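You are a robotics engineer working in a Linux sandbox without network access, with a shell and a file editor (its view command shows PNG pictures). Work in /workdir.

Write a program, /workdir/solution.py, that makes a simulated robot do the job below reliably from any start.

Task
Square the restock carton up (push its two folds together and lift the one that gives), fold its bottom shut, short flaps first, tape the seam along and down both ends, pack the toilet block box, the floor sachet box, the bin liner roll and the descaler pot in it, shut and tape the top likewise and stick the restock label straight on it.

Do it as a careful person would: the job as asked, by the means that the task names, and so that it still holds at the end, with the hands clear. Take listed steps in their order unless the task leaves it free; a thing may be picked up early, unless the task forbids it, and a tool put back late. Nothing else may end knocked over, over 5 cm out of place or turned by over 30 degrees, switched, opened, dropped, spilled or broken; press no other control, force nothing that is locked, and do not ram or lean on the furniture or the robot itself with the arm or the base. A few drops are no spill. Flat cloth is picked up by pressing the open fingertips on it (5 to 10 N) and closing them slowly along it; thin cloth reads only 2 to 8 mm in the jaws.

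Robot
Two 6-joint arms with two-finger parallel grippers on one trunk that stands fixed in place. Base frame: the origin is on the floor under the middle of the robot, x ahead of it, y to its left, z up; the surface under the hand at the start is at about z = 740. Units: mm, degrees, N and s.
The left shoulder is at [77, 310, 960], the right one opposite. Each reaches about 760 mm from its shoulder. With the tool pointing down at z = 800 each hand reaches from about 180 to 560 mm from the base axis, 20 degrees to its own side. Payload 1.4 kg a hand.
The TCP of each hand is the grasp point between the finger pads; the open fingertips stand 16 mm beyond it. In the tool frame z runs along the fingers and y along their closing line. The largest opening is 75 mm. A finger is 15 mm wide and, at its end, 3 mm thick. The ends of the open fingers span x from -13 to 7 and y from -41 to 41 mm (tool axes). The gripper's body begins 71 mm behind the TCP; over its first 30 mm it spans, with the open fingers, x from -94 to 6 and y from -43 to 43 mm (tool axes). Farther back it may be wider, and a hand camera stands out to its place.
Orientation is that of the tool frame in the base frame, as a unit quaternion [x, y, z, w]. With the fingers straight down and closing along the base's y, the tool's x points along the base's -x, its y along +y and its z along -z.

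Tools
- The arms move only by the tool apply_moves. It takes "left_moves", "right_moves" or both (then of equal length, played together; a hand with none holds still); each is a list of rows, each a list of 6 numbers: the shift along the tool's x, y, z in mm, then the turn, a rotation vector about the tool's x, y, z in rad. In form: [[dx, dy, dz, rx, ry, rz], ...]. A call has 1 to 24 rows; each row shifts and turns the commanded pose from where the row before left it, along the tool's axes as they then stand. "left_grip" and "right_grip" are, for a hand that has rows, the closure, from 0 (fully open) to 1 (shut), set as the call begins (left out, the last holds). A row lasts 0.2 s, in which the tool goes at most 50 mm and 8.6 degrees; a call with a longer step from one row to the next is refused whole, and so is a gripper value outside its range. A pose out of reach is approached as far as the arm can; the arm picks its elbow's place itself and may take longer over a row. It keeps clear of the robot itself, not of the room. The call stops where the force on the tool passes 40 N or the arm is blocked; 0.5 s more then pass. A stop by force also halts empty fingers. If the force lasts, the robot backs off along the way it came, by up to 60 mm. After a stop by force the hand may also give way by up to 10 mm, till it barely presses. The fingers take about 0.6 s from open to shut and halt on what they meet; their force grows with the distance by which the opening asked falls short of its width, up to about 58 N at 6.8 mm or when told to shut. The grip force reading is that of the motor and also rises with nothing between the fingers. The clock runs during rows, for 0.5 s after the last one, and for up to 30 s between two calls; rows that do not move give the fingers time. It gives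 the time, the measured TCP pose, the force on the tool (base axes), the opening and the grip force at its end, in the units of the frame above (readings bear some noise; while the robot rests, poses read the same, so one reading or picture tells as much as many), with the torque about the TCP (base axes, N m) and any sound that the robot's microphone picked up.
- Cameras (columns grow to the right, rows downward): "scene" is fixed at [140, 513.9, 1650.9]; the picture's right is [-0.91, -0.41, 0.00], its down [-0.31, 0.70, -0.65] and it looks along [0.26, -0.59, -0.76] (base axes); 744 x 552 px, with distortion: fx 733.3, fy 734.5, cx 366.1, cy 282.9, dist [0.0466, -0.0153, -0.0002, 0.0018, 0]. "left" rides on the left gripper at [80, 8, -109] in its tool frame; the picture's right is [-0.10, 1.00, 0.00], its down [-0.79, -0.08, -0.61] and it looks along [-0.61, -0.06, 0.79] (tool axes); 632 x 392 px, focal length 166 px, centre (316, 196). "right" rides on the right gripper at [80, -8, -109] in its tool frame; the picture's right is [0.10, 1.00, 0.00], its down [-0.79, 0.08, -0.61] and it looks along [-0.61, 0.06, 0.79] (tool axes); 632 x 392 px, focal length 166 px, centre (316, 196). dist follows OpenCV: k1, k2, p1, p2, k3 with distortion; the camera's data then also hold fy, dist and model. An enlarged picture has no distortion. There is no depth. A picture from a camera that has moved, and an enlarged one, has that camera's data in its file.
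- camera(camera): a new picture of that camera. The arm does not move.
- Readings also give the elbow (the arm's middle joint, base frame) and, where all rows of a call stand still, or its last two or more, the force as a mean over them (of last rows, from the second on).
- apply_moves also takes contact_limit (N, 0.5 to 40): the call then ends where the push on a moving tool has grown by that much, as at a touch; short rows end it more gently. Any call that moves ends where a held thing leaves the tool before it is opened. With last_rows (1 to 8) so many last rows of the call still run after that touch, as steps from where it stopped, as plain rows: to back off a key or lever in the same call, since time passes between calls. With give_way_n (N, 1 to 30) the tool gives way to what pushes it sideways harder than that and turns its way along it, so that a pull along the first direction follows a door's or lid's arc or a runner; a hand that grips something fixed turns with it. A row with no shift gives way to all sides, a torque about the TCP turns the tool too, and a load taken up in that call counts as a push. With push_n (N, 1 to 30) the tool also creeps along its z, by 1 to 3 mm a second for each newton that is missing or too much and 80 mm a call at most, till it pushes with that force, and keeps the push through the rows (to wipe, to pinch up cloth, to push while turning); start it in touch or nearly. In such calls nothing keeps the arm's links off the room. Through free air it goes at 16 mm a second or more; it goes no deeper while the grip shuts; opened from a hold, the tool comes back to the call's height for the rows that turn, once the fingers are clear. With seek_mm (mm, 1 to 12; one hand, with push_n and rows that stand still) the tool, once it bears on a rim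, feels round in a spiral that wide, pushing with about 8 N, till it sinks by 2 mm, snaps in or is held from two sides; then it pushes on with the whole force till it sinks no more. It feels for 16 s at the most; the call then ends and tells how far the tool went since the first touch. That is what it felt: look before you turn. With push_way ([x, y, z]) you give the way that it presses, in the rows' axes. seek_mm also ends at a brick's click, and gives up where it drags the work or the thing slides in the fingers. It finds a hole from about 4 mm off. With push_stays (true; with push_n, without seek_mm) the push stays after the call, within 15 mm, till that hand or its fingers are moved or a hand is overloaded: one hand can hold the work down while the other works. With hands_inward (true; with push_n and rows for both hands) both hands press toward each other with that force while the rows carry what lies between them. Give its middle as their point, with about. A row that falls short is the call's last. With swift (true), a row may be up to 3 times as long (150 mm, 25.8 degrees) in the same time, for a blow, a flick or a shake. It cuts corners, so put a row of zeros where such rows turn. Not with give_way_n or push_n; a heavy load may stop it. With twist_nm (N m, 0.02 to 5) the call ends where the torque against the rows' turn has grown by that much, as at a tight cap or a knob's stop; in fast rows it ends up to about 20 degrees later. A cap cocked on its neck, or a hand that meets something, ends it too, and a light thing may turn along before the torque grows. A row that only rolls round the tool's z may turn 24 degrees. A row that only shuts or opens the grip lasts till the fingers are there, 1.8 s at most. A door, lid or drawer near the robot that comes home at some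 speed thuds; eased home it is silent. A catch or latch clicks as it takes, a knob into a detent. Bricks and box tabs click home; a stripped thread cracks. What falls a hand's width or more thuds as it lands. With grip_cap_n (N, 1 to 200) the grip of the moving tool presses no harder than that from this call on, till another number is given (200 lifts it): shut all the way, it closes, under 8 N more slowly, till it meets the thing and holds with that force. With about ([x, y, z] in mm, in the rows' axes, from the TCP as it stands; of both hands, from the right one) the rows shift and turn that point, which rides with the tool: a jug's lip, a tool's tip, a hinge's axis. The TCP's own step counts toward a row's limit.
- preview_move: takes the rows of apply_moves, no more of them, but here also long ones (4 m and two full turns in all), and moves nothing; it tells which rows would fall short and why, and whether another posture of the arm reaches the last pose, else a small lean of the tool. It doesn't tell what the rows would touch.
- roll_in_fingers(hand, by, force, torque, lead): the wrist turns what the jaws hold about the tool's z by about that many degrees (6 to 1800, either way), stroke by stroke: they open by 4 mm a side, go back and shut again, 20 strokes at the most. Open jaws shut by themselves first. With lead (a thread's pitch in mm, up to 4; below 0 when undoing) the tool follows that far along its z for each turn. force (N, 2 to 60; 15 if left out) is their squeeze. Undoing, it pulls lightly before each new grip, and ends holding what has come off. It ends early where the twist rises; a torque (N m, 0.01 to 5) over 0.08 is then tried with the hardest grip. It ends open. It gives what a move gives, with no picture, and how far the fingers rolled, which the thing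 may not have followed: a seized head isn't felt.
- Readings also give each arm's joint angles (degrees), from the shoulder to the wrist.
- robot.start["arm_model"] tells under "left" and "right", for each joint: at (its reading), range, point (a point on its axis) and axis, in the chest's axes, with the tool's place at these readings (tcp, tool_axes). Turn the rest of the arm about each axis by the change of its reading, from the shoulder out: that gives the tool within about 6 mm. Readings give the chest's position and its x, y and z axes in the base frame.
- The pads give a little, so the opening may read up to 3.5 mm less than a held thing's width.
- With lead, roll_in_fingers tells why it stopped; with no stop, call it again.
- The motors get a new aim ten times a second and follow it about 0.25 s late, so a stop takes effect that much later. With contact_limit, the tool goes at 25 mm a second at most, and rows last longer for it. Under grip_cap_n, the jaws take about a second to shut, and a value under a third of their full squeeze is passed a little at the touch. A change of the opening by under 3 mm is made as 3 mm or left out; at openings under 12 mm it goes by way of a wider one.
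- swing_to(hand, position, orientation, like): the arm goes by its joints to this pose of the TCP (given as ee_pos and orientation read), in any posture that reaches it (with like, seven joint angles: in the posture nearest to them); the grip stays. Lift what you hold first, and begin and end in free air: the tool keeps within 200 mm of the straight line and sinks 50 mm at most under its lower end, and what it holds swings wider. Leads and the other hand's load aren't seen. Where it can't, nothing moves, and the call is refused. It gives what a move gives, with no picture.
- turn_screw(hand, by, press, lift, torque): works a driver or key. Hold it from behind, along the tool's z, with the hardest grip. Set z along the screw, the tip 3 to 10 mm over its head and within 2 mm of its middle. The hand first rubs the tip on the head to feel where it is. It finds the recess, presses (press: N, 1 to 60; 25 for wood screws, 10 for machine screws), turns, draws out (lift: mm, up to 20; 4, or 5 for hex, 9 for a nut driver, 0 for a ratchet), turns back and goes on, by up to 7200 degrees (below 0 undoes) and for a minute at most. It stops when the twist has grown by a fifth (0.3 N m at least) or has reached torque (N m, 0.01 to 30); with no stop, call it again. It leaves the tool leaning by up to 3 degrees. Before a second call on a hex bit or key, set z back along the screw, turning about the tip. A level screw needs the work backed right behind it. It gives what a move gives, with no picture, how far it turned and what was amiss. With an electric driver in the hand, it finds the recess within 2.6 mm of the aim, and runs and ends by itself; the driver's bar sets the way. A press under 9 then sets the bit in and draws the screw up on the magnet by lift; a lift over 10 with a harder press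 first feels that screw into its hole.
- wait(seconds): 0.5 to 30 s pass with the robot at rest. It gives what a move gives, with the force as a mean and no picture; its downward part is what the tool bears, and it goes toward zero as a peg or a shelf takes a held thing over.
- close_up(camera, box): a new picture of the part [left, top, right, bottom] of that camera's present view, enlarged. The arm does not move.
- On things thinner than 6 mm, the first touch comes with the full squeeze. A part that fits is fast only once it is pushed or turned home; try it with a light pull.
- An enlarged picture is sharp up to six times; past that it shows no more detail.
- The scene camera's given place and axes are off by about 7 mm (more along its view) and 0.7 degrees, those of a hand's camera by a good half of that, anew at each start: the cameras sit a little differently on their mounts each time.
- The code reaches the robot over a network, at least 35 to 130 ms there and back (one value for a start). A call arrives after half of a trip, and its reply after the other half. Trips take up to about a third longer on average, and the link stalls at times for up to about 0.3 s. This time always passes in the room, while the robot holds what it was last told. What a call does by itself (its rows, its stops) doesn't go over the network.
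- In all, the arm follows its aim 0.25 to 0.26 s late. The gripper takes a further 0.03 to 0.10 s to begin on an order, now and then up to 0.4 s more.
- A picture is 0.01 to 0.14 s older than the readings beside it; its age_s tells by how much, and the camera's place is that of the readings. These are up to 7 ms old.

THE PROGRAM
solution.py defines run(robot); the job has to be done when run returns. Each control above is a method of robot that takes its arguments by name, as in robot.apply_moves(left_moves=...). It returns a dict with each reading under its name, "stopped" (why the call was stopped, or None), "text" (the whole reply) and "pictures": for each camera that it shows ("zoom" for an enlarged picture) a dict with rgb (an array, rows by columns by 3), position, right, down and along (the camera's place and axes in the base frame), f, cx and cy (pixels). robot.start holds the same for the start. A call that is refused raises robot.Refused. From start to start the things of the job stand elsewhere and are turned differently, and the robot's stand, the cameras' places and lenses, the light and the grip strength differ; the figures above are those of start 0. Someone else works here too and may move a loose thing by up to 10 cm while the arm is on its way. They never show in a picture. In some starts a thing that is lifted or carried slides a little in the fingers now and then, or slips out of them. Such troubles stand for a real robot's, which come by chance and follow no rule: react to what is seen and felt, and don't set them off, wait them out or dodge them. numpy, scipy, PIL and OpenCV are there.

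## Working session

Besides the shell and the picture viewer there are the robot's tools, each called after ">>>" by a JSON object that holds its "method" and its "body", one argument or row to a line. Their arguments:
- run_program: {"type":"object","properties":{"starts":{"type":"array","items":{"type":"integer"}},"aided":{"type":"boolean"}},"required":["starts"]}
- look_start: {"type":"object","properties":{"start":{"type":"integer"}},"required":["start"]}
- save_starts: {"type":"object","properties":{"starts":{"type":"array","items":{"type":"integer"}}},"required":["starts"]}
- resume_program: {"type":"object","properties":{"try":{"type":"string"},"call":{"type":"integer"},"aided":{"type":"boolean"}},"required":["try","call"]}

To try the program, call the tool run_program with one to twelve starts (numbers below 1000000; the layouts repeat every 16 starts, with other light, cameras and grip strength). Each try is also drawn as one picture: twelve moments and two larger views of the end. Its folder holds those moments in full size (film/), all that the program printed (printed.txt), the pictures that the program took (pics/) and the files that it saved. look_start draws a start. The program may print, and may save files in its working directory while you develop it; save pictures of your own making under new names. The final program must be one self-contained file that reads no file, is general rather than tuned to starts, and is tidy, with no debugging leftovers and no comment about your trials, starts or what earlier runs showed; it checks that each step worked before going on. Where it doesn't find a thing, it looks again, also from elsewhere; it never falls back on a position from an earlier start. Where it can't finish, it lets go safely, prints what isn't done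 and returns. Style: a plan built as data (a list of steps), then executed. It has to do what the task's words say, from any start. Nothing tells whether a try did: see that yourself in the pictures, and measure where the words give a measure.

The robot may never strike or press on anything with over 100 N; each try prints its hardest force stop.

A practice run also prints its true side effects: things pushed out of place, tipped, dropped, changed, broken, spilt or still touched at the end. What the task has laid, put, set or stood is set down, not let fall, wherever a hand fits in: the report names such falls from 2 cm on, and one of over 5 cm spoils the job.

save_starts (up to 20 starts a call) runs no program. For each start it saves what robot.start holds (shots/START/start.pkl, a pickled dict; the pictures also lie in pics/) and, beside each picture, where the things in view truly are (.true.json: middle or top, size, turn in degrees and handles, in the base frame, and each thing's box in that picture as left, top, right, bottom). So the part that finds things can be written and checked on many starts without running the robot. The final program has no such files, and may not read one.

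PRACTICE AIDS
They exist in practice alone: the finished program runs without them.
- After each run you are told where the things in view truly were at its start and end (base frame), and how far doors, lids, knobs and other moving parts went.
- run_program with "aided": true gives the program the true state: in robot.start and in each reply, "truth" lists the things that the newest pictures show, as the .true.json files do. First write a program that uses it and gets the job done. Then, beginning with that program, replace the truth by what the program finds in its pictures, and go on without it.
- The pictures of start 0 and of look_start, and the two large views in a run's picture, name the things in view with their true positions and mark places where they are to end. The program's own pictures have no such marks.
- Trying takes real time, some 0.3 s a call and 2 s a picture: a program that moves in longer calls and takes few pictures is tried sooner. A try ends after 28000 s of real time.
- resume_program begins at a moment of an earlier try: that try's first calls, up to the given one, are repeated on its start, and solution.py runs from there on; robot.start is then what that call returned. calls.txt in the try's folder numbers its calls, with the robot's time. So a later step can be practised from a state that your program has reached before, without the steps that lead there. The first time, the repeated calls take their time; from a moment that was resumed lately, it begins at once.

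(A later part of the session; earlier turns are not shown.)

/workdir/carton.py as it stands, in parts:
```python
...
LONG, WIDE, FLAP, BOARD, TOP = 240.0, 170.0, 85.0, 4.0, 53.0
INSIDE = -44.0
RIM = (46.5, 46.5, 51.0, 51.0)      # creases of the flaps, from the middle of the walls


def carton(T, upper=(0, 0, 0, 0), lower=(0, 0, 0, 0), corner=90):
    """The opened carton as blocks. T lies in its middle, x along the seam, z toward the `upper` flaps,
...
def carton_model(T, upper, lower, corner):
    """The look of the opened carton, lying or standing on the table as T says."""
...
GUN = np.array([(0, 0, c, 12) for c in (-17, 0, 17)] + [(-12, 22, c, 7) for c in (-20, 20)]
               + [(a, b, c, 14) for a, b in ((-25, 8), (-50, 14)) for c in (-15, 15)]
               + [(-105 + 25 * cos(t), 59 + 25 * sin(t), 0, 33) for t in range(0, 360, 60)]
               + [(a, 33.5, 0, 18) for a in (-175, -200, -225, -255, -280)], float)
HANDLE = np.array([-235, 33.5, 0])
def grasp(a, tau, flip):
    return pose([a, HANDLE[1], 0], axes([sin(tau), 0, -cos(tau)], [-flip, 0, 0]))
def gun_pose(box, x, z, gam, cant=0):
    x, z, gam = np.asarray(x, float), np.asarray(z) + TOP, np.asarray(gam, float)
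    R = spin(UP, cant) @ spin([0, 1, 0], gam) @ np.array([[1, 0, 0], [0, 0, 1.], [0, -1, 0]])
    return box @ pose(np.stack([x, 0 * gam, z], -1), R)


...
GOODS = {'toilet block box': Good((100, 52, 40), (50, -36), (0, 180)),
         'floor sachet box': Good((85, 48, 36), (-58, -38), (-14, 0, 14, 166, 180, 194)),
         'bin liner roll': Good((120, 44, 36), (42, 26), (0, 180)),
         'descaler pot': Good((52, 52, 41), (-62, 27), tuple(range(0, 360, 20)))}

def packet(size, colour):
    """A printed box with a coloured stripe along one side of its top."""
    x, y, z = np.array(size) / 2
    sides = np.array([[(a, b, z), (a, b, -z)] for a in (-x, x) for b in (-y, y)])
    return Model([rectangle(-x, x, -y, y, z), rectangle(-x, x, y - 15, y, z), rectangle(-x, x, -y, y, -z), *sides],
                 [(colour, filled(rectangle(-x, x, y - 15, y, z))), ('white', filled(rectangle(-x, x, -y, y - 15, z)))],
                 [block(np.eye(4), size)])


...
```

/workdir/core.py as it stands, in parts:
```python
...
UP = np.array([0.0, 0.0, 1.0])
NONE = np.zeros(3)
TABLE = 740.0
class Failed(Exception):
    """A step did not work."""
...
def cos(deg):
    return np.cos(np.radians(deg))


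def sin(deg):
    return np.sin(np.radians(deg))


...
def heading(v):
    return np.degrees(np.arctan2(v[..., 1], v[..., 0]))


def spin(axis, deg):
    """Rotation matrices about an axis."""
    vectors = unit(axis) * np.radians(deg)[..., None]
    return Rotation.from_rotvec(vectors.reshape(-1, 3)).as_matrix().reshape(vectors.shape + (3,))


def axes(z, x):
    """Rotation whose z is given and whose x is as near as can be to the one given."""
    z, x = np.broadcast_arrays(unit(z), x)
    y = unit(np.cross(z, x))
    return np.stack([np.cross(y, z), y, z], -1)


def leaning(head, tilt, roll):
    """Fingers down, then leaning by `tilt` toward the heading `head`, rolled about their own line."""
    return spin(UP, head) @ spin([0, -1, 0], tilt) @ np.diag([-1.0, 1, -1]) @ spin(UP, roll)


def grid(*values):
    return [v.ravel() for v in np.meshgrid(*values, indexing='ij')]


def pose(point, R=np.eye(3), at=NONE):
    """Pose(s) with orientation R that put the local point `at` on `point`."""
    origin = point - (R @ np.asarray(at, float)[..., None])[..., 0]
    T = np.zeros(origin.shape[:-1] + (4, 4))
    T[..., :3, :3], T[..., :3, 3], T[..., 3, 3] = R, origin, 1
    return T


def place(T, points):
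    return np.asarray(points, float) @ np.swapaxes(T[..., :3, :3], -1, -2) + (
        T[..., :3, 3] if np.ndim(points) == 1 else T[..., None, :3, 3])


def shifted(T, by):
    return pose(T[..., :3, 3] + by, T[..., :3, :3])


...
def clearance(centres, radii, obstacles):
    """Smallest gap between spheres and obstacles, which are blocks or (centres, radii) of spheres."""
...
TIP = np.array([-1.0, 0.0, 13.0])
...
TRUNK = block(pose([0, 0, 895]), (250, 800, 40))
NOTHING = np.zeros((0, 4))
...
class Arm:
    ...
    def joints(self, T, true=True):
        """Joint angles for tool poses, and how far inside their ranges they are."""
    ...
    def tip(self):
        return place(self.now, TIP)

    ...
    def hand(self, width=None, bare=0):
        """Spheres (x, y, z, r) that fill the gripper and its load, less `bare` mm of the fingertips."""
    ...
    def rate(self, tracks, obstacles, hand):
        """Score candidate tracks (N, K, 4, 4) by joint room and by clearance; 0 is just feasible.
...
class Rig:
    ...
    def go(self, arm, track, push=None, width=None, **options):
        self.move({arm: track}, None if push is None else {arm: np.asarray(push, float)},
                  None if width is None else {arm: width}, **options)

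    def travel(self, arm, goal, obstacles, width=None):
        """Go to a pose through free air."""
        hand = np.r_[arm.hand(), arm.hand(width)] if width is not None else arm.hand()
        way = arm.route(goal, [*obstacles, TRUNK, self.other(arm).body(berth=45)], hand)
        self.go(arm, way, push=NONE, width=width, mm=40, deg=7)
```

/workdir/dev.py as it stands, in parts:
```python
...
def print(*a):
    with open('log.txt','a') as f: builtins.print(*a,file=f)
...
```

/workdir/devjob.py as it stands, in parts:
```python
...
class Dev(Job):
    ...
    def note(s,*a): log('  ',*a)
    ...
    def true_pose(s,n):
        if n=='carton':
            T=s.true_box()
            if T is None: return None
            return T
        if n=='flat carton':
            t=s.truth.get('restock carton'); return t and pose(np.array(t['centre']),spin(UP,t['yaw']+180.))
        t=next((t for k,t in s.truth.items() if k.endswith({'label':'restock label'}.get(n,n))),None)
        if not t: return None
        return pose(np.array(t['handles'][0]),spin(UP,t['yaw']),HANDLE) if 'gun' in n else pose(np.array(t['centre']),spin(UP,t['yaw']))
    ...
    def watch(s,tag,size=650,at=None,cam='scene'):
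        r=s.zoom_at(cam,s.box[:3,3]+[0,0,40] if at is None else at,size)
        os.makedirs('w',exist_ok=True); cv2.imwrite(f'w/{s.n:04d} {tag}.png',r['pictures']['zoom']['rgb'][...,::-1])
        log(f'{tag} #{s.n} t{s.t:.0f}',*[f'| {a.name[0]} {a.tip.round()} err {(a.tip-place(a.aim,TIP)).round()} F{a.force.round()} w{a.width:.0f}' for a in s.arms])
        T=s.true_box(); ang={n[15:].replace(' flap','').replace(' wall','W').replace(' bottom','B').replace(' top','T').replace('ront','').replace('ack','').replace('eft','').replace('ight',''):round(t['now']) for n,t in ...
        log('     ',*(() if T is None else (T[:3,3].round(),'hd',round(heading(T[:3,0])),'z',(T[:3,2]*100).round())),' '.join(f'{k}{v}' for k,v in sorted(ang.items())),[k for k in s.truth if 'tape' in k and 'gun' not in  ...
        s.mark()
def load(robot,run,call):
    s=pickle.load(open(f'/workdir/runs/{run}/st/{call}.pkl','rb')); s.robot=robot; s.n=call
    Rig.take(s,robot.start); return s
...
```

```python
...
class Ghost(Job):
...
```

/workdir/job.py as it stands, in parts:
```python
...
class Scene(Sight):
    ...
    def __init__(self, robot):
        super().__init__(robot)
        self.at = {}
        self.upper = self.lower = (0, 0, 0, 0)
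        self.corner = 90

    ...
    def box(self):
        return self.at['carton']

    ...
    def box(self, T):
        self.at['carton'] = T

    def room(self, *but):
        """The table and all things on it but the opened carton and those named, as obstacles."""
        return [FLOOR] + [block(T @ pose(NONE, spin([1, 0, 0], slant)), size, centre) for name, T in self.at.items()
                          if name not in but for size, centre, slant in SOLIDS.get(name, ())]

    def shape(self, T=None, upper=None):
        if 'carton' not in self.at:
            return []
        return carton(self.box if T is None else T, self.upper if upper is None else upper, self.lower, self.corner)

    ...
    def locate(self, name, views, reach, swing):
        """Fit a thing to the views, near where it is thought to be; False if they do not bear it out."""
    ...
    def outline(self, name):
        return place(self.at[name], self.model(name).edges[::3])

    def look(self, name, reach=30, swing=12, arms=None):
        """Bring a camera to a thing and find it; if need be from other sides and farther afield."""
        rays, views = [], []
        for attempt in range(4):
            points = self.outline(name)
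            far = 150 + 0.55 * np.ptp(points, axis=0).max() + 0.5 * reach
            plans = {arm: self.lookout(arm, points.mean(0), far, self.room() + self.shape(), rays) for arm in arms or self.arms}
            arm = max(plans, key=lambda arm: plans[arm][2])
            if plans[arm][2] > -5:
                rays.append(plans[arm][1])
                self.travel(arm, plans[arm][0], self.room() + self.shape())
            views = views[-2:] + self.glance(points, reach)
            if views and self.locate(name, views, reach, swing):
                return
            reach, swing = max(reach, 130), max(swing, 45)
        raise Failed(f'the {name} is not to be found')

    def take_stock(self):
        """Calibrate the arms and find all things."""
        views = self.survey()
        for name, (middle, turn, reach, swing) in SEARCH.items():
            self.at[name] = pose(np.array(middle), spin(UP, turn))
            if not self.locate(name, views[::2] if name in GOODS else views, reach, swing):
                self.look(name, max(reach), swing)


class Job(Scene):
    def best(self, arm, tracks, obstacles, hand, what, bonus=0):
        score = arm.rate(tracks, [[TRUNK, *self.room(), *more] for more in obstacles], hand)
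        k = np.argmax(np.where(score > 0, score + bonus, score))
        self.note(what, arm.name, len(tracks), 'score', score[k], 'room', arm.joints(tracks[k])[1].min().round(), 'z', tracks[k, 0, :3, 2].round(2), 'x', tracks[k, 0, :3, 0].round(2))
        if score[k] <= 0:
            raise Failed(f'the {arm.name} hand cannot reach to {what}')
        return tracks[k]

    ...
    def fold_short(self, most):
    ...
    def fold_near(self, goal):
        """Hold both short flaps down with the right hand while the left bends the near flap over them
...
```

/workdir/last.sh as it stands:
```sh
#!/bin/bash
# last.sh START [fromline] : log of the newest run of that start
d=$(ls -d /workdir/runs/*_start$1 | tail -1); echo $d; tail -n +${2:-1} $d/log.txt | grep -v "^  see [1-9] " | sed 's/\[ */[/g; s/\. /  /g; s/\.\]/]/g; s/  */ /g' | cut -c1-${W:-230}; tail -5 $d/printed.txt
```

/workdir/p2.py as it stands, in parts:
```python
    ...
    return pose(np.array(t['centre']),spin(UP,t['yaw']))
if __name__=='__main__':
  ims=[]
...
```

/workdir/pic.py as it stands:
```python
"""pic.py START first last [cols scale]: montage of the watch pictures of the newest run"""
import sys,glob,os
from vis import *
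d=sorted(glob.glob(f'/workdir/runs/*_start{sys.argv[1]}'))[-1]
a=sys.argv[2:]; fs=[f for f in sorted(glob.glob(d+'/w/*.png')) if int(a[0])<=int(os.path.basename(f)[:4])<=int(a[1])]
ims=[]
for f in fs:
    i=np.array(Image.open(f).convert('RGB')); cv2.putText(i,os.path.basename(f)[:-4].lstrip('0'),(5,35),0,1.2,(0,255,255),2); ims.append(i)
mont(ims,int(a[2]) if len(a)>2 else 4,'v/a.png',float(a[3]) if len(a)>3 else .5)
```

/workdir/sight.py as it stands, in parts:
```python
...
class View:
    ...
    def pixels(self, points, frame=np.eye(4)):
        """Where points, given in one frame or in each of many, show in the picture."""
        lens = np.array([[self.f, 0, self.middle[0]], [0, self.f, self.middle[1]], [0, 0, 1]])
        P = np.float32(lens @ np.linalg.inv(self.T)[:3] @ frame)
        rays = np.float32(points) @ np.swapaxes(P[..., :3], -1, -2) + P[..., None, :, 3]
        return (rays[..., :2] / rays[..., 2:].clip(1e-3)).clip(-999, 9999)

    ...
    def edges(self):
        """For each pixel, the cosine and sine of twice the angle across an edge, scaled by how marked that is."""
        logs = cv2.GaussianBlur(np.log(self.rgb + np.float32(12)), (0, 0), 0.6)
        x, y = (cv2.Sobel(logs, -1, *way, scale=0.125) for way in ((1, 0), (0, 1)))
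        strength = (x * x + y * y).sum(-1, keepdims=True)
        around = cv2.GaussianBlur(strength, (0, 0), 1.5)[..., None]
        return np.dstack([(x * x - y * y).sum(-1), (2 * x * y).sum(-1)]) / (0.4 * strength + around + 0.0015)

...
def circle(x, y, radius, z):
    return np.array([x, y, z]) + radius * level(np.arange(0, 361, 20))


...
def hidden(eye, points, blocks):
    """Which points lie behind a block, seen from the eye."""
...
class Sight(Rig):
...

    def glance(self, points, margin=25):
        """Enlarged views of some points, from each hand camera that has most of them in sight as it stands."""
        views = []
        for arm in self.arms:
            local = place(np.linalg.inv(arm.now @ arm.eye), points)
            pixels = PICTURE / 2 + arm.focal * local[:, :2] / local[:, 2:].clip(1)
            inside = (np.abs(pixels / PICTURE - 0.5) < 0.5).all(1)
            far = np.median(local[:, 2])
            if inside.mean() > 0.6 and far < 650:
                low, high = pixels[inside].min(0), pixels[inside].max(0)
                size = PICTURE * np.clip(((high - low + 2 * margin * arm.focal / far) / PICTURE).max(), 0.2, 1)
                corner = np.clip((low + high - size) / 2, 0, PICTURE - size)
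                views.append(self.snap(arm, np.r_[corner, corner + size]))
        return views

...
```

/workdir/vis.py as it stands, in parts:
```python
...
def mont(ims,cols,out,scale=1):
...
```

```bash
cd /workdir && cat > ov2.py <<'E'
"""ov2.py RUN n...: overlay of saved sightings"""
from devjob import *
from vis import mont
def overlay(d,T=None,model=None):
    ims=[]; T=d['T'] if T is None else T
    m=model or (carton_model(d['guess'],d['upper'],d['lower'],d['corner']) if d['name']=='carton' else MODELS[d['name']])
    for v in d['views']:
        im=v.rgb.copy(); vis=~hidden(place(np.linalg.inv(T),v.T[:3,3]),m.edges,m.blocks)
        for p in v.pixels(m.edges[vis],T): cv2.circle(im,(int(p[0]),int(p[1])),1,(0,255,255),-1)
        im[v.open==0]//=2
        pal=np.uint8([(200,200,120),(120,60,20),(255,255,255),(0,0,0),(0,0,255),(0,255,0),(255,255,0),(255,0,0),(255,128,0),(128,128,128)])
        ims+=[im,pal[v.colours],np.uint8(np.linalg.norm(v.edges,axis=-1).clip(0,1)*255)[...,None].repeat(3,-1)]
    return ims
if __name__=='__main__':
    ims=[]
    for n in sys.argv[2:]: ims+=overlay(pickle.load(open(f'runs/{sys.argv[1]}/see/{n}.pkl','rb')))
    mont(ims,3,'v/a.png',.8)
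E
python3 ov2.py 054_start0 10 12
```

```text
(no output)
```

View /workdir/v/a.png

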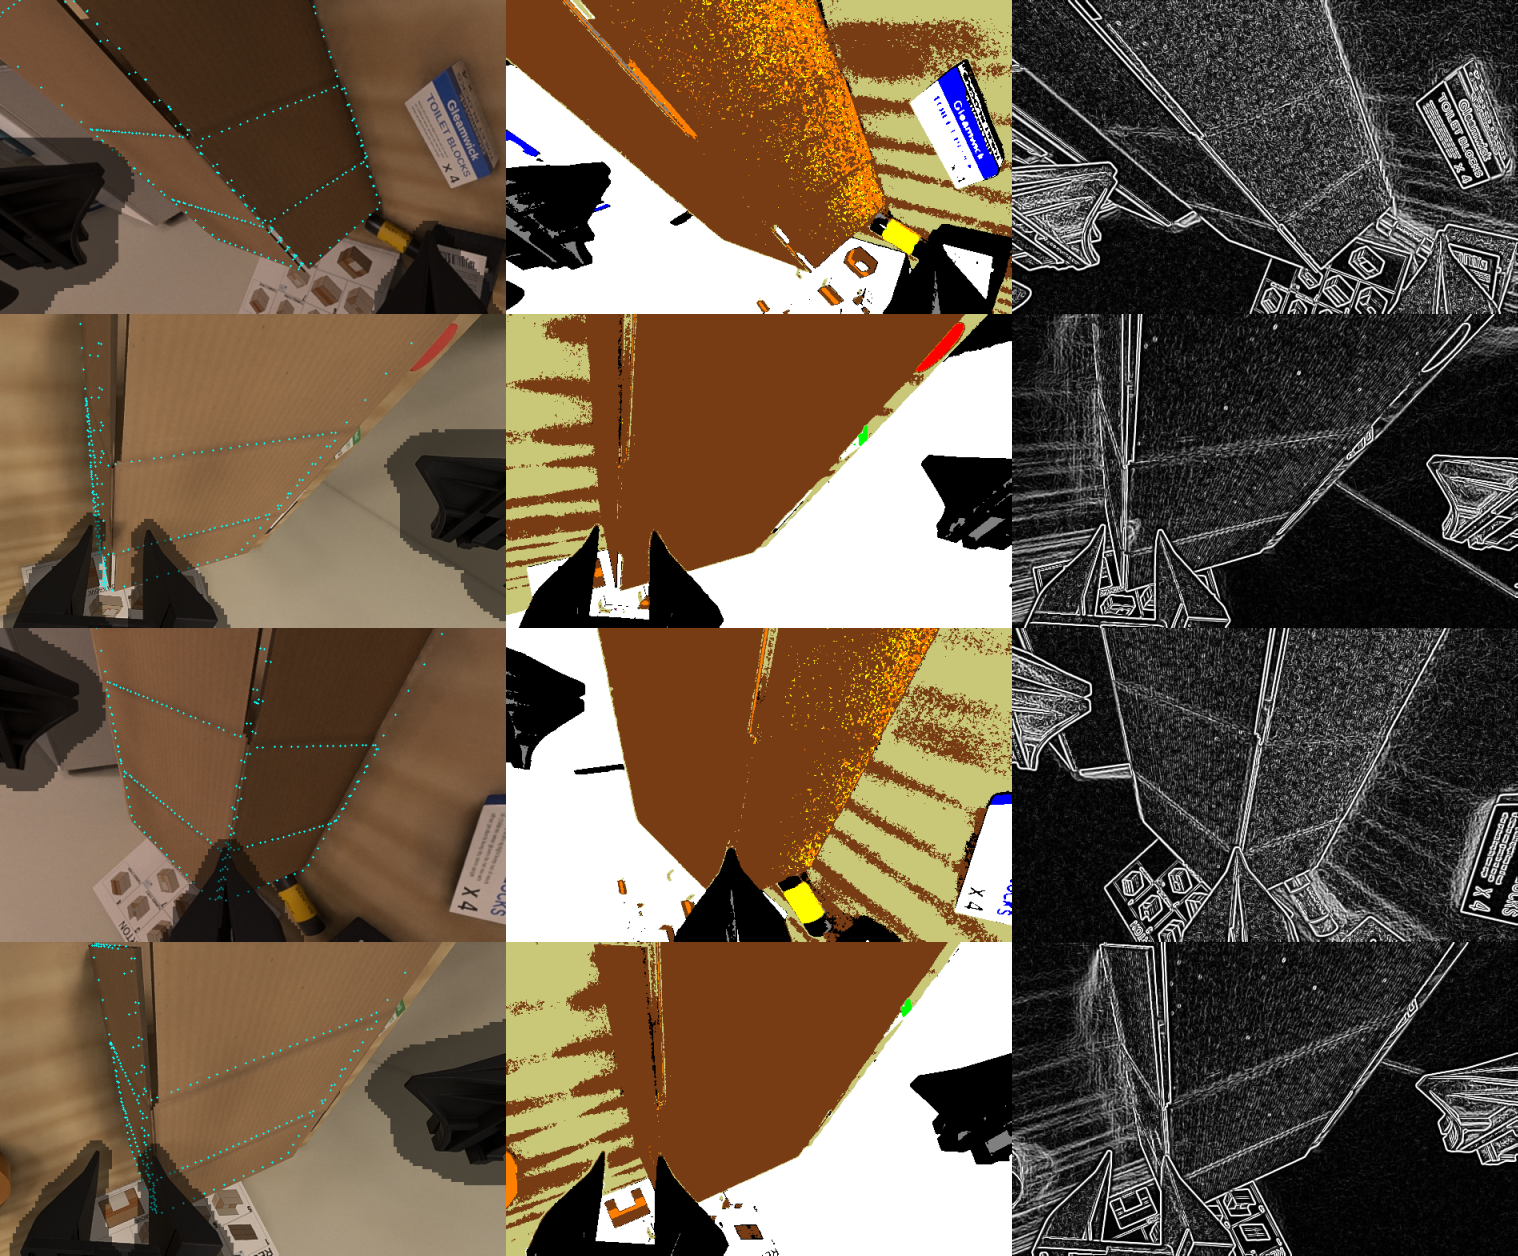

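```bash
cd /workdir
cat > g2.py <<'E'
from ghost import *
import time
z=int(sys.argv[1])
def tryit(f):
    g.scores=[]
    try: f()
    except Failed as e: return 'X'+str(e).split('to ')[-1][:12].replace(' ','_')
    s=[x for x in g.scores if x[0]!='LOW']; lo=[x[2] for x in g.scores if x[0]=='LOW']
    return f'{min(x[2] for x in s):.2f}'+(f'L{min(lo):.0f}' if lo else '')
for cx in (370,420,470,520):
  for cy in (-60,-140,-220,-300):
    t=time.time(); o=[]
    d=heading(np.array([cx-60,cy+300]))
    for rel in (75,):
        g=Ghost(); g.lower=(0,)*4 if z>800 else (90,)*4
        g.at['leaflet']=pose([cx+330,-250,872.6],spin(UP,-90))
        g.box=pose([cx,cy,z],spin(UP,d+rel)); goal=pose([cx,cy,z],spin(UP,d+rel+38))
        o.append(tryit(lambda:g.fold_short(124)))
        o.append(tryit(lambda:g.fold_near(goal))); g.box=goal; g.upper=(90,90,90,0)
        o.append(tryit(g.fold_far)); o.append(tryit(g.hold_flaps)); g.upper=(90,)*4
        R=g.right; g.grip=grasp(-195,12,-1); R.held=np.c_[place(np.linalg.inv(g.grip),GUN[:,:3]),GUN[:,3]]; R.width=22
        R.aim=gun_pose(g.box,-160,-60,80)@g.grip; R.read=R.joints(R.aim)[0]
        o.append(tryit(g.tape))
    print(z,cx,cy,round(d),*o,round(time.time()-t),flush=True)
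E
(python3 g2.py 876 > v/o1.txt 2>&1 &  python3 g2.py 793 > v/o2.txt 2>&1; wait); cat v/o1.txt v/o2.txt
```

```text
876 370 -60 38 0.85 Xbend_a_long_ 0.28 1.20 1.55 2
876 370 -140 27 0.79 0.15 0.28 0.97 1.50 2
876 370 -220 14 0.70 0.15 0.28 1.19 1.08 2
876 370 -300 0 0.25 0.56 0.28 0.71 Xhold_the_car 1
876 420 -60 34 0.71 0.15 0.28 0.76 1.44 2
876 420 -140 24 0.92 0.56 0.28 0.97 1.54 2
876 420 -220 13 0.72 0.56 0.28 0.97 0.64 2
876 420 -300 0 0.25L-5 0.56L0 0.28 0.71 Xhold_the_car 2
876 470 -60 30 0.75 0.56 0.28 0.97 1.07 2
876 470 -140 21 0.89 0.56L3 0.28 1.13 1.11 2
876 470 -220 11 0.53L-5 0.56L0 0.28 0.71 Xhold_the_car 1
876 470 -300 0 0.03L-8 0.36L0 0.28 0.41 Xhold_the_car 1
876 520 -60 28 0.78 0.56L-5 0.26 Xhold_the_fla 0.66 1
876 520 -140 19 0.80L-2 0.56L0 0.28 0.97 Xhold_the_car 2
876 520 -220 10 0.31L1 0.56L2 0.28 0.71 Xhold_the_car 1
876 520 -300 0 Xfold_a_short Xbend_a_long_ 0.26 Xhold_the_fla Xhold_the_car 0
793 370 -60 38 0.85 Xbend_a_long_ 0.04 1.20 1.55 2
793 370 -140 27 0.79 Xbend_a_long_ 0.04 1.20 1.55 1
793 370 -220 14 0.70 0.15 0.09 1.20 1.55 2
793 370 -300 0 0.76 0.56 0.28 0.97 0.66 2
793 420 -60 34 0.71 0.02L0 0.13 0.71 1.55 2
793 420 -140 24 0.92 0.15 0.28 1.20 1.55 2
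793 420 -220 13 0.72 0.39 0.28 0.56 1.15 2
793 420 -300 0 0.25 0.56 0.28 0.41 Xhold_the_car 1
793 470 -60 30 0.75 0.15 0.28 0.71 1.12 2
793 470 -140 21 0.98 0.15 0.28 1.20 1.11 2
793 470 -220 11 0.86 0.56 0.28 0.97 0.77 2
793 470 -300 0 0.09L-4 0.14L0 0.28 0.68 Xhold_the_car 2
793 520 -60 28 0.78 0.15 0.28 1.20 0.99 2
793 520 -140 19 0.96 0.55 0.28 0.41 0.77 2
793 520 -220 10 0.31 0.56 0.28 0.71 Xhold_the_car 1
793 520 -300 0 Xfold_a_short Xbend_a_long_ 0.28 0.41 Xhold_the_car 0
```

```bash
cd /workdir && cat > g3.py <<'E'
from ghost import *
tilt,skew,flip=grid([15,22,29,36],np.arange(-45,46,15),[1,-1])
grips=pose([0,-57+17,0],spin(UP,skew)@axes(np.c_[0*tilt,cos(tilt),-sin(tilt)],flip[:,None]*[1,0,0]),TIP)
for L in range(16):
    g=Ghost(L); del g.at['flat carton']
    for n in GOODS: del g.at[n]
    g.upper=g.lower=(90,)*4; o=[]
    for a in g.arms:
        g.box=pose([450,-130,793],spin(UP,135))
        P=g.at['label']@grips
        pick=a.rate(np.stack([P@pose(-50*UP),P,shifted(P,70*UP)],1),[[TRUNK,*g.room(),*g.shape()]]*3,a.hand(24,30))
        o.append(f'| {a.name} pick {pick.max():.2f}')
        for hd in (135,115,95,75):
            g.box=pose([450,-130,793],spin(UP,hd)); r=[]
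            for side in (1,-1):
                Q=g.box@pose([0,25*side,TOP+3],spin(UP,90+90*side))@grips
                put=a.rate(np.stack([shifted(Q,70*UP),Q,Q@pose(-50*UP)],1),[[TRUNK,*g.room(),*g.shape()]]*3,a.hand(10,50))
                s=np.minimum(pick,put); k=s.argmax(); r.append((round(float(s[k]),1),side,int(skew[k]),int(tilt[k])))
            o.append(f'{hd}:{max(r)}'.replace(' ',''))
    print(L,*o)
E
python3 g3.py
```

```text
0 | left pick 1.12 135:(0.3,1,-45,15) 115:(0.6,1,-30,36) 95:(1.0,1,-15,36) 75:(1.1,1,0,36) | right pick 0.98 135:(0.4,1,15,36) 115:(0.5,1,15,36) 95:(0.8,1,0,22) 75:(1.0,1,15,36)
1 | left pick 0.98 135:(0.3,1,-45,15) 115:(0.6,1,-30,36) 95:(0.8,1,-15,29) 75:(0.9,1,-15,22) | right pick 0.93 135:(0.9,1,0,22) 115:(0.3,1,15,22) 95:(0.3,1,15,29) 75:(0.9,1,15,22)
2 | left pick 1.12 135:(0.1,-1,45,15) 115:(0.3,1,-30,15) 95:(1.1,1,0,29) 75:(1.1,1,0,36) | right pick 0.64 135:(0.2,1,15,15) 115:(-0.1,1,30,36) 95:(0.2,1,45,36) 75:(0.4,1,30,22)
3 | left pick 1.12 135:(0.3,-1,45,15) 115:(-1.0,1,-30,15) 95:(0.9,1,0,22) 75:(0.9,1,0,22) | right pick 0.06 135:(-0.3,1,45,22) 115:(-0.3,1,45,22) 95:(-0.3,1,45,22) 75:(-0.5,1,45,29)
4 | left pick 1.12 135:(0.3,1,-45,15) 115:(0.6,1,-30,36) 95:(1.1,1,0,29) 75:(1.1,1,0,36) | right pick 0.93 135:(0.7,1,0,15) 115:(0.4,1,15,36) 95:(0.5,1,30,36) 75:(0.9,1,15,22)
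5 | left pick 0.45 135:(0.1,-1,45,22) 115:(-2.3,1,-15,15) 95:(-1.0,1,0,15) 75:(0.3,1,15,22) | right pick -1.00 135:(-1.0,1,45,22) 115:(-1.0,1,45,22) 95:(-1.0,1,45,22) 75:(-1.0,1,45,22)
6 | left pick 1.12 135:(0.3,1,-45,15) 115:(0.6,1,-30,36) 95:(1.1,1,0,29) 75:(1.1,1,0,36) | right pick 0.40 135:(0.4,1,15,15) 115:(0.3,1,15,22) 95:(-0.3,1,30,22) 75:(0.2,1,15,22)
7 | left pick 1.12 135:(0.3,1,-45,15) 115:(0.6,1,-30,36) 95:(1.1,1,0,29) 75:(1.1,1,0,36) | right pick 0.45 135:(0.5,1,15,15) 115:(0.3,1,15,22) 95:(0.1,1,45,29) 75:(0.2,1,15,22)
8 | left pick 0.65 135:(0.3,1,-45,15) 115:(0.6,1,-30,36) 95:(0.6,1,-30,36) 75:(0.6,1,-30,36) | right pick 1.09 135:(1.1,1,0,29) 115:(0.6,1,0,36) 95:(1.1,1,0,29) 75:(1.1,1,0,29)
9 | left pick 1.12 135:(0.3,1,-45,15) 115:(0.6,1,-30,36) 95:(1.0,1,-15,36) 75:(1.1,1,0,36) | right pick 1.09 135:(0.4,1,15,36) 115:(0.5,1,15,36) 95:(1.1,1,0,29) 75:(1.1,1,0,29)
10 | left pick -0.09 135:(-0.9,1,-45,29) 115:(-0.5,1,-45,29) 95:(-0.1,1,-45,36) 75:(-0.1,1,-45,36) | right pick -0.09 135:(-0.1,1,-45,36) 115:(-0.1,1,-45,36) 95:(-0.1,1,-45,36) 75:(-0.1,1,-30,36)
11 | left pick 0.59 135:(0.3,1,-45,15) 115:(0.6,1,-30,22) 95:(0.6,1,-30,22) 75:(0.6,1,-30,22) | right pick 1.09 135:(1.1,1,0,29) 115:(0.5,1,0,36) 95:(1.1,1,0,29) 75:(1.1,1,0,29)
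12 | left pick 0.65 135:(0.3,1,-45,15) 115:(0.6,1,-30,36) 95:(0.6,1,-30,36) 75:(0.6,1,-30,36) | right pick 1.12 135:(0.3,1,0,29) 115:(0.5,1,0,36) 95:(1.1,1,0,36) 75:(1.1,1,0,36)
13 | left pick 1.12 135:(0.3,1,-45,15) 115:(0.6,1,-30,36) 95:(1.1,1,0,29) 75:(1.1,1,0,36) | right pick 0.94 135:(0.7,1,0,15) 115:(0.5,1,15,36) 95:(0.5,1,30,36) 75:(0.9,1,15,29)
14 | left pick 1.12 135:(0.1,1,-45,15) 115:(0.6,1,-30,22) 95:(1.1,1,0,29) 75:(1.1,1,0,36) | right pick 0.98 135:(0.4,1,15,15) 115:(-0.1,1,30,36) 95:(0.5,1,30,36) 75:(0.7,1,15,22)
15 | left pick 1.12 135:(0.3,1,-45,15) 115:(0.6,1,-30,36) 95:(1.0,1,-15,36) 75:(1.1,1,0,36) | right pick 1.12 135:(1.0,1,0,36) 115:(0.6,1,0,36) 95:(1.1,1,0,36) 75:(1.1,1,0,36)
```

```bash
cd /workdir && cat > g4.py <<'E'
from ghost import *
for L in range(16):
    g=Ghost(L); del g.at['flat carton']; R=g.right; gun=g.at['tape gun']
    g.upper=g.lower=(90,)*4; g.box=pose([450,-130,876],spin(UP,135)); o=[]
    h=place(gun,HANDLE); 
    for a,tau in ((-195,12),(-215,12),(-195,22)):
        G=grasp(a,tau,-1); turn=np.arange(0,46,5)
        T=gun@pose([a,HANDLE[1],0],spin(UP,turn),[a,HANDLE[1],0])@G
        s=R.rate(np.stack([T@pose(-60*UP),T],1),[[TRUNK,*g.room('tape gun'),*g.shape()]]*2,R.hand(60,30))
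        o.append(' '.join(f'{v:4.1f}' for v in s.clip(-.9)))
    print(f'{L:2d}',h[:2].round(),round(heading(gun[:3,0])),' | '.join(o))
E
python3 g4.py
```

```text
 0 [ 353. -601.] 9 -0.9  0.1  0.5  0.9  1.2  1.6  1.9  2.0  1.8  1.7 | -0.9  0.3  0.7  1.0  1.4  1.7  2.1  2.1  1.9  1.7 | -0.9  0.3  0.7  1.0  1.4  1.8  2.1  1.9  1.6  1.3
 1 [ 496. -515.] 10 -0.9 -0.9 -0.9 -0.9 -0.9  0.3  0.7  1.0  1.2  0.8 | -0.9 -0.9 -0.9 -0.9  0.1  0.4  0.8  1.1  1.5  1.4 | -0.9 -0.9 -0.9 -0.9  0.0  0.4  0.8  1.2  1.4  0.8
 2 [ 349. -548.] -1 -0.9 -0.9 -0.9 -0.9  0.2  0.6  1.0  1.3  1.7  2.0 | -0.9 -0.9 -0.9  0.0  0.4  0.8  1.1  1.5  1.8  2.1 | -0.9 -0.9 -0.9  0.0  0.4  0.8  1.2  1.5  1.9  2.1
 3 [ 380. -556.] 27  0.5  0.9  1.2  1.6  1.9  2.1  2.0  1.9  1.7  1.5 |  0.7  1.1  1.4  1.8  2.1  2.1  2.1  1.9  1.7  1.6 |  0.7  1.1  1.5  1.8  2.1  2.1  1.8  1.5  1.2  0.9
 4 [ 407. -652.] 15  0.1  0.5  0.8  1.2  1.2  0.8  0.4 -0.9 -0.9 -0.9 |  0.2  0.6  1.0  1.3  1.5  1.1  0.7  0.3 -0.9 -0.9 |  0.2  0.6  1.0  1.3  1.3  0.7  0.1 -0.9 -0.9 -0.9
 5 [  75. -517.] -47 -0.9 -0.9 -0.9  0.1  0.5  0.9  1.2  1.6  1.9  2.1 | -0.9 -0.9  0.0  0.4  0.8  1.2  1.5  1.8  2.0  2.1 | -0.9 -0.9  0.1  0.5  0.9  1.3  1.7  2.0  2.1  2.1
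 6 [ 489. -540.] -3 -0.9 -0.9 -0.9 -0.9 -0.9 -0.9 -0.9  0.3  0.7  1.0 | -0.9 -0.9 -0.9 -0.9 -0.9 -0.9  0.0  0.4  0.7  1.1 | -0.9 -0.9 -0.9 -0.9 -0.9 -0.9  0.0  0.4  0.8  1.2
 7 [ 410. -505.] 10 -0.9 -0.9 -0.9 -0.9  0.3  0.6  1.0  1.3  1.7  2.0 | -0.9 -0.9 -0.9  0.0  0.4  0.8  1.1  1.5  1.8  2.1 | -0.9 -0.9 -0.9  0.0  0.4  0.8  1.2  1.5  1.9  2.1
 8 [ 425. -585.] 13 -0.9 -0.9  0.2  0.6  0.9  1.3  1.6  1.5  1.3  1.0 | -0.9 -0.9  0.3  0.7  1.1  1.4  1.8  1.7  1.5  1.2 | -0.9 -0.9  0.3  0.7  1.1  1.5  1.8  1.5  1.1  0.5
 9 [ 454. -699.] 9 -0.9 -0.9 -0.9 -0.9 -0.9 -0.9 -0.9 -0.9 -0.9 -0.9 | -0.9  0.2 -0.9 -0.9 -0.9 -0.9 -0.9 -0.9 -0.9 -0.9 | -0.9  0.1  0.1 -0.9 -0.9 -0.9 -0.9 -0.9 -0.9 -0.9
10 [ 383. -667.] 0 -0.9 -0.9  0.0  0.4  0.7  1.1  1.3  0.8  0.4  0.0 | -0.9 -0.9  0.1  0.5  0.9  1.2  1.6  1.3  0.9  0.5 | -0.9 -0.9  0.1  0.5  0.9  1.2  1.4  0.8  0.3 -0.9
11 [ 498. -670.] -1 -0.9 -0.9 -0.9 -0.9 -0.9 -0.9 -0.9 -0.9 -0.9 -0.9 | -0.9 -0.9 -0.9 -0.9 -0.9 -0.9 -0.9 -0.9 -0.9 -0.9 | -0.9 -0.9 -0.9 -0.9 -0.9 -0.9 -0.9 -0.9 -0.9 -0.9
12 [ 407. -705.] 11  0.1  0.4  0.3 -0.9 -0.9 -0.9 -0.9 -0.9 -0.9 -0.9 |  0.2  0.6  0.6  0.2 -0.9 -0.9 -0.9 -0.9 -0.9 -0.9 |  0.2  0.6  0.8  0.2 -0.9 -0.9 -0.9 -0.9 -0.9 -0.9
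13 [ 407. -604.] 10 -0.9 -0.9  0.2  0.6  0.9  1.3  1.6  1.6  1.3  1.1 | -0.9  0.0  0.4  0.7  1.1  1.4  1.8  1.7  1.5  1.2 | -0.9 -0.9  0.4  0.7  1.1  1.5  1.8  1.5  1.1  0.6
14 [ 356. -530.] 33  0.9  1.3  1.6  2.0  2.1  2.1  2.1  2.1  2.0  1.8 |  1.1  1.5  1.8  2.1  2.1  2.1  2.1  2.1  2.0  1.8 |  1.2  1.5  1.9  2.1  2.1  2.1  2.0  1.7  1.5  1.2
15 [ 421. -612.] 3 -0.9 -0.9 -0.9  0.1  0.4  0.8  1.2  1.5  1.2  0.8 | -0.9 -0.9 -0.9  0.2  0.6  0.9  1.3  1.6  1.5  1.2 | -0.9 -0.9 -0.9  0.2  0.6  1.0  1.3  1.7  1.1  0.5
```

```bash
cd /workdir && cp job.py job_old.py && python3 - <<'E'
s=open('job.py').read()
a=s.index('class Job(Scene):')
scene=s[:a]
scene=scene.replace('''    def take_stock(self):''','''    def confirm(self, name, arms=None):
        """Glance at a thing from where the hands are. Returns the small motion by which it is off its former place."""
        before = self.at[name]
        views = self.glance(self.outline(name), arms=arms)
        if not (views and self.locate(name, views, 14, 6)):
            self.look(name, 130, 45, arms)
            raise Failed(f'the {name} was not where it had been')
        return self.at[name] @ np.linalg.inv(before)

    def take_stock(self):''')
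scene=scene.replace("views = views[-2:] + self.glance(points, reach)","views = views[-2:] + self.glance(points, reach)")
scene+='''    def best(self, arm, tracks, obstacles, hand, what, liking=0):
        """The track with the most room, of candidates (N, K, 4, 4) with a list of obstacles for each moment."""
        scores = arm.rate(tracks, [[TRUNK, *self.room(), *more] for more in obstacles], hand)
        k = np.argmax(np.where(scores > 0, scores + liking, scores - 9))
        self.note(what, arm.name, 'score', scores[k], 'room', arm.joints(tracks[k])[1].min().round(), 'z', tracks[k, 0, :3, 2].round(1))
        if scores[k] <= 0:
            raise Failed(f'the {arm.name} hand cannot reach to {what}')
        return tracks[k]

    def stroke(self, arm, points, obstacles, hand, what, liking=0):
        track, score = arm.stroke(points, [[TRUNK, *self.room(), *more] for more in obstacles], hand, liking)
        self.note(what, arm.name, 'score', score, 'z', track[0, :3, 2].round(1), track[-1, :3, 2].round(1))
        if score <= 0:
            raise Failed(f'the {arm.name} hand cannot reach to {what}')
        return track

    def reach(self, arm, goal, width=None, but=None):
        self.travel(arm, goal, self.room(but) + self.shape(), width)

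    def park(self, arm):
        if arm.side * arm.tip[1] < 380 or arm.tip[2] < 950:
            self.reach(arm, pose([300, 450 * arm.side, 1000], leaning(20 * arm.side, 15, 0)))

    def settle(self, arm, point):
        """Make up for the joints' friction, till the tool's working point is at this place."""
        for _ in range(2):
            miss = point - place(arm.now, arm.point)
            if np.abs(miss).max() > 0.8:
                self.go(arm, shifted(arm.aim, miss.clip(-6, 6)))

    def inside(self, points):
        """How far points lie inside the table's edges."""
        return (TABLE_TOP - np.abs(place(np.linalg.inv(self.at['table']), points)[..., :2])).min(-1)

    def facing(self, spot, height, turn):
        """The upright carton at a spot, its seam turned this far from the line to the right shoulder."""
        return pose([*spot[:2], height], spin(UP, heading(spot[:2] - np.array([60, -300])) + turn))


class Carrying(Scene):
    """Picking things up and setting them down."""

    @staticmethod
    def grips(name):
        """Poses of the tool, in a thing's frame, in which the jaws take it by its sides, and how handy they are."""
        if name == 'tape gun':
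            lean, flip = grid(np.arange(15, 51, 7), [1, -1])
            return np.array([gun_grip(-200, *pair) for pair in zip(lean, flip)]), -lean / 300
        length, width, height = GOODS[name].size
        offsets, turns = (np.linspace(-1, 1, 5), [0, 180]) if length > width else ([0], np.arange(0, 360, 20))
        along, lean, turn = grid(np.multiply(offsets, 0.35 * (length - width)), np.arange(-48, 49, 8), turns)
        points = np.c_[along, 0 * along, 0 * along + height / 2 - 12]
        return pose(points, spin(UP, turn) @ leaning(0, lean, 0)), -np.abs(along) / 80 - np.abs(lean) / 300

    def on_table(self, arm, name, spots, grips):
        """Scores of coming down on a thing at these spots in these grips."""
        down = (spots[:, None] @ grips).reshape(-1, 4, 4)
        return arm.rate(np.stack([shifted(down, 60 * UP), down], 1), [[TRUNK, *self.room(name), *self.shape()]] * 2,
                        arm.hand(LOADS[name].width + 22)).reshape(len(spots), -1)

    def free_spots(self, name, xs, ys, turns, keep_out):
        """Poses in which a thing could lie on the table, clear of all else."""
        x, y, turn = grid(xs, ys, turns)
        spots = pose(np.c_[x, y, 0 * x + self.at[name][2, 3]], spin(UP, turn))
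        balls = LOADS[name].balls
        body = place(spots, balls[:, :3])
        clear = clearance(body, balls[:, 3], self.room(name)[1:] + self.shape()) > 28
        return spots[clear & (clearance(body, balls[:, 3], keep_out) > 5) & ((self.inside(body) - balls[:, 3]).min(1) > 10)]

    def transfer(self, name, spots, worth, arms):
        """The best way to bring a thing to one of these spots: its score, the arm, the grip and the spot."""
        grips, liking = self.grips(name)
        order = np.argsort(-worth)[:80]
        ways = [(-1, None, None, None)]
        for arm in arms if len(spots) else ():
            picks = self.on_table(arm, name, self.at[name][None], grips)[0]
            ks = np.argsort(-picks.clip(None, 1) - liking)[:24]
            both = np.minimum(self.on_table(arm, name, spots[order], grips[ks]), picks[ks]).clip(None, 1)
            least = np.minimum(both, worth[order, None])
            i, k = np.unravel_index(np.argmax(least + (both + worth[order, None]) / 4 + liking[ks]), both.shape)
            ways.append((least[i, k], arm, grips[ks[k]], spots[order[i]]))
        return max(ways, key=lambda way: way[0])

    def fetch(self, name, arm, grip):
        """Take a thing and lift it."""
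        load = LOADS[name]
        self.reach(arm, shifted(self.at[name] @ grip, 65 * UP), min(load.width + 34, 75))
        self.confirm(name, [arm])
        down = self.at[name] @ grip
        self.go(arm, [shifted(down, 45 * UP), down], width=min(load.width + 24, 75), mm=12)
        self.go(arm, down, width=0, grip_cap_n=load.squeeze)
        self.watch('gripped', 400, self.at[name][:3, 3])
        if abs(arm.width - load.width + 2) > 6:
            raise Failed(f'the {name} is not in the jaws')
        inside = np.linalg.inv(grip)
        arm.held, arm.weight = np.c_[place(inside, load.balls[:, :3]), load.balls[:, 3]], (load.weight, place(inside, load.middle))
        del self.at[name]
        self.go(arm, shifted(down, 60 * UP), mm=15)

    def set_down(self, name, arm, grip, way, opening=24):
        """Lower a held thing along tool poses, let it go and draw back the same way."""
        self.reach(arm, way[0])
        self.go(arm, [*way[1:-1], shifted(way[-1], 25 * UP)], mm=18)
        self.go(arm, way[-1], mm=9)
        arm.held, arm.weight, arm.point = NOTHING, (0.0, NONE), TIP
        self.go(arm, way[-1])
        self.watch('lowered', 400, way[-1][:3, 3])
        self.go(arm, way[-1], width=min(LOADS[name].width + opening, 75), grip_cap_n=200)
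        self.at[name] = way[-1] @ np.linalg.inv(grip)
        self.go(arm, way[-2::-1], mm=18)

    def carry(self, name, score, arm, grip, spot):
        self.note('carry', name, 'score', score, *(() if arm is None else (arm.name, spot[:2, 3].round(), round(heading(spot[:3, 0])))))
        if score <= 0:
            raise Failed(f'there is no place to put the {name}')
        self.park(self.other(arm))
        self.fetch(name, arm, grip)
        self.set_down(name, arm, grip, [shifted(spot @ grip, 65 * UP), spot @ grip])

    def in_carton(self, arm, name, grips, box):
        """Tracks that lower a good in these grips to its place in the carton, and their scores."""
        (_, width, height), (x, y), turns = GOODS[name]
        turn, cant, top = grid(turns, [0, 5, 10], [0, 20, 40])
        foot = [x, y, INSIDE] + np.outer(sin(cant) * width / 2, UP)
        spots = box @ pose(foot, spin([1, 0, 0], cant * np.sign(y)) @ spin(UP, turn), -UP * height / 2)
        down = spots[:, None] @ grips
        middle = box[:3, 3] - place(box, [x, y, 0])
        outward = np.cross(box[:3, 3] - [60, 300 * arm.side, box[2, 3]], UP)
        levels = (215, 0.5, 1), (165, 0.5, 0.6), (110, 0.3, 0.1), (55, 0.05, 0), (0, 0, 0)
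        tracks = np.stack([pose(down[..., :3, 3] + rise * UP + inward * middle, spin(outward, part * top)[:, None] @ down[..., :3, :3])
                           for rise, inward, part in levels], 2)
        obstacles = [[TRUNK, *self.room(name, 'flat carton'), *carton(box, (-9,) * 4, SHUT)]] * len(levels)
        scores = arm.rate(tracks.reshape(-1, len(levels), 4, 4), obstacles, arm.hand(width + 6)).reshape(len(spots), -1)
        best = (scores - cant[:, None] / 100 - top[:, None] / 400).argmax(0), np.arange(len(grips))
        return tracks[best], scores[best] + 0.15

    def staging(self, name, box, keep_out):
        """The best way to bring a good to a free spot from where one hand can put it in the carton."""
        grips, (length, width, _) = self.grips(name)[0], GOODS[name].size
        spots = self.free_spots(name, np.arange(260, 640, 45), np.arange(-140, 420, 45), np.arange(0, 180 if length > width else 1, 20), keep_out)
        onward = np.full(len(spots), -1.0)
        for arm in self.arms:
            scores = self.in_carton(arm, name, grips, box)[1]
            ks = np.argsort(-scores)[:16]
            if len(spots) and scores.max() > 0:
                onward = np.maximum(onward, np.minimum(self.on_table(arm, name, spots, grips[ks]), scores[ks]).max(1))
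        return self.transfer(name, spots, onward, self.arms)

    def packing(self, name):
        """The best way to bring a good straight into the carton: its score, the arm, the grip and the track."""
        grips, liking = self.grips(name)
        ways = []
        for arm in self.arms:
            tracks, scores = self.in_carton(arm, name, grips, self.box)
            scores = np.minimum(scores, self.on_table(arm, name, self.at[name][None], grips)[0])
            k = np.argmax(scores + liking)
            ways.append((scores[k], arm, grips[k], tracks[k]))
        return max(ways, key=lambda way: way[0])

    def pack(self):
        while loose := [name for name in GOODS if name in self.at]:
            ways = {name: self.packing(name) for name in loose}
            name = max(ways, key=lambda name: ways[name][0])
            score, arm, grip, track = ways[name]
            if score < 0.3:
                detours = {name: self.staging(name, self.box, []) for name in loose}
                other = max(detours, key=lambda name: detours[name][0])
                if detours[other][0] > score + 0.1 or score <= 0:
                    self.carry(other, *detours[other])
                    continue
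            self.note('pack', name, 'score', score, arm.name)
            self.park(self.other(arm))
            self.fetch(name, arm, grip)
            self.set_down(name, arm, grip, track, 7)
            self.packed[name] = self.at.pop(name)
            self.watch('packed')

    def ready_gun(self):
        """Lay the tape gun so that the right hand can take it in the grip that it needs for taping."""
        name, right = 'tape gun', self.right
        self.gun_home = self.at[name]
        if self.on_table(right, name, self.gun_home[None], TAPING_GRIP[None]).max() < 0.6:
            spots = self.free_spots(name, np.arange(300, 720, 30), np.arange(-660, -300, 30), np.arange(-20, 90, 10), self.keep_out(45))
            worth = self.on_table(right, name, spots, TAPING_GRIP[None])[:, 0].clip(None, 1)
            worth -= np.linalg.norm(place(spots, GUN_MIDDLE) - place(self.gun_home, GUN_MIDDLE), axis=1) / 600
            self.carry(name, *self.transfer(name, spots, worth, [right]))

    def return_gun(self):
        name = 'tape gun'
        if np.linalg.norm(place(self.at[name], GUN[:, :3]) - place(self.gun_home, GUN[:, :3]), axis=1).max() > 25:
            self.carry(name, *self.transfer(name, self.gun_home[None], np.ones(1), [self.right]))

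    def keep_out(self, more=0):
        """The room that the carton needs about its station."""
        return [(np.array([[*self.station, TABLE + 20]]), np.array([195.0 + more]))]


'''
scene=scene.replace("        self.at = {}\n","        self.at, self.packed = {}, {}\n        self.station = self.gun_home = None\n")
open('scene.py','w').write(scene)
c=open('carton.py').read()
c=c.replace('''def grasp(a, tau, flip):
    return pose([a, HANDLE[1], 0], axes([sin(tau), 0, -cos(tau)], [-flip, 0, 0]))
''','''GUN_MIDDLE = np.array([-130, 45, 0])


def gun_grip(along, lean, flip):
    """The tool on the handle, in the gun's frame (x to the roller, y to the roll's side); flip 1 has the camera ahead."""
    return pose([along, HANDLE[1], 0], axes([sin(lean), 0, -cos(lean)], [flip, 0, 0]))


TAPING_GRIP = gun_grip(-195, 12, 1)


''')
c=c.replace("def packet(size, colour):",'''class Load(NamedTuple):
    balls: np.ndarray   # spheres that fill it
    width: float        # between the jaws
    squeeze: float
    weight: float
    middle: np.ndarray


def balls(length, width, height):
    x, y = grid(np.linspace(-1, 1, 4) * (length - height) / 2, np.array([-1, 1]) * (width - height) / 2)
    return np.c_[x, y, 0 * x, 0 * x + height / 2]


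LOADS = {'tape gun': Load(GUN, 22, 200, 4.2, GUN_MIDDLE),
         **{name: Load(balls(*good.size), good.size[1], 25, 1.0, NONE) for name, good in GOODS.items()}}


def packet(size, colour):''')
c=c.replace("INSIDE = -44.0\n","INSIDE = -44.0\nSTRAIGHT, SHUT = (0, 0, 0, 0), (90, 90, 90, 90)\nTABLE_TOP = np.array([325.0, 600.0])\n")
open('carton.py','w').write(c)
g=open('sight.py').read()
g=g.replace("def glance(self, points, margin=25):","def glance(self, points, margin=25, arms=None):").replace("        views = []\n        for arm in self.arms:\n            local","        views = []\n        for arm in arms or self.arms:\n            local").replace("inside.mean() > 0.6 and","inside.mean() > 0.45 and")
open('sight.py','w').write(g)
E
sed -n '/def squaring/,/def turn_over/p' job_old.py | head -5
```

```text
    def squaring(self, flat):
        """For each hand: tracks along which it could open a flat carton, the point that does it, and their scores."""
        along, near = flat[:3, 0], flat[:3, 1]
        inward, away, flip = grid([20, 26, 34], np.arange(-10, 51, 6), [1, -1])
        arc = np.array([0, 30, 60, 90, 115, 140])
```

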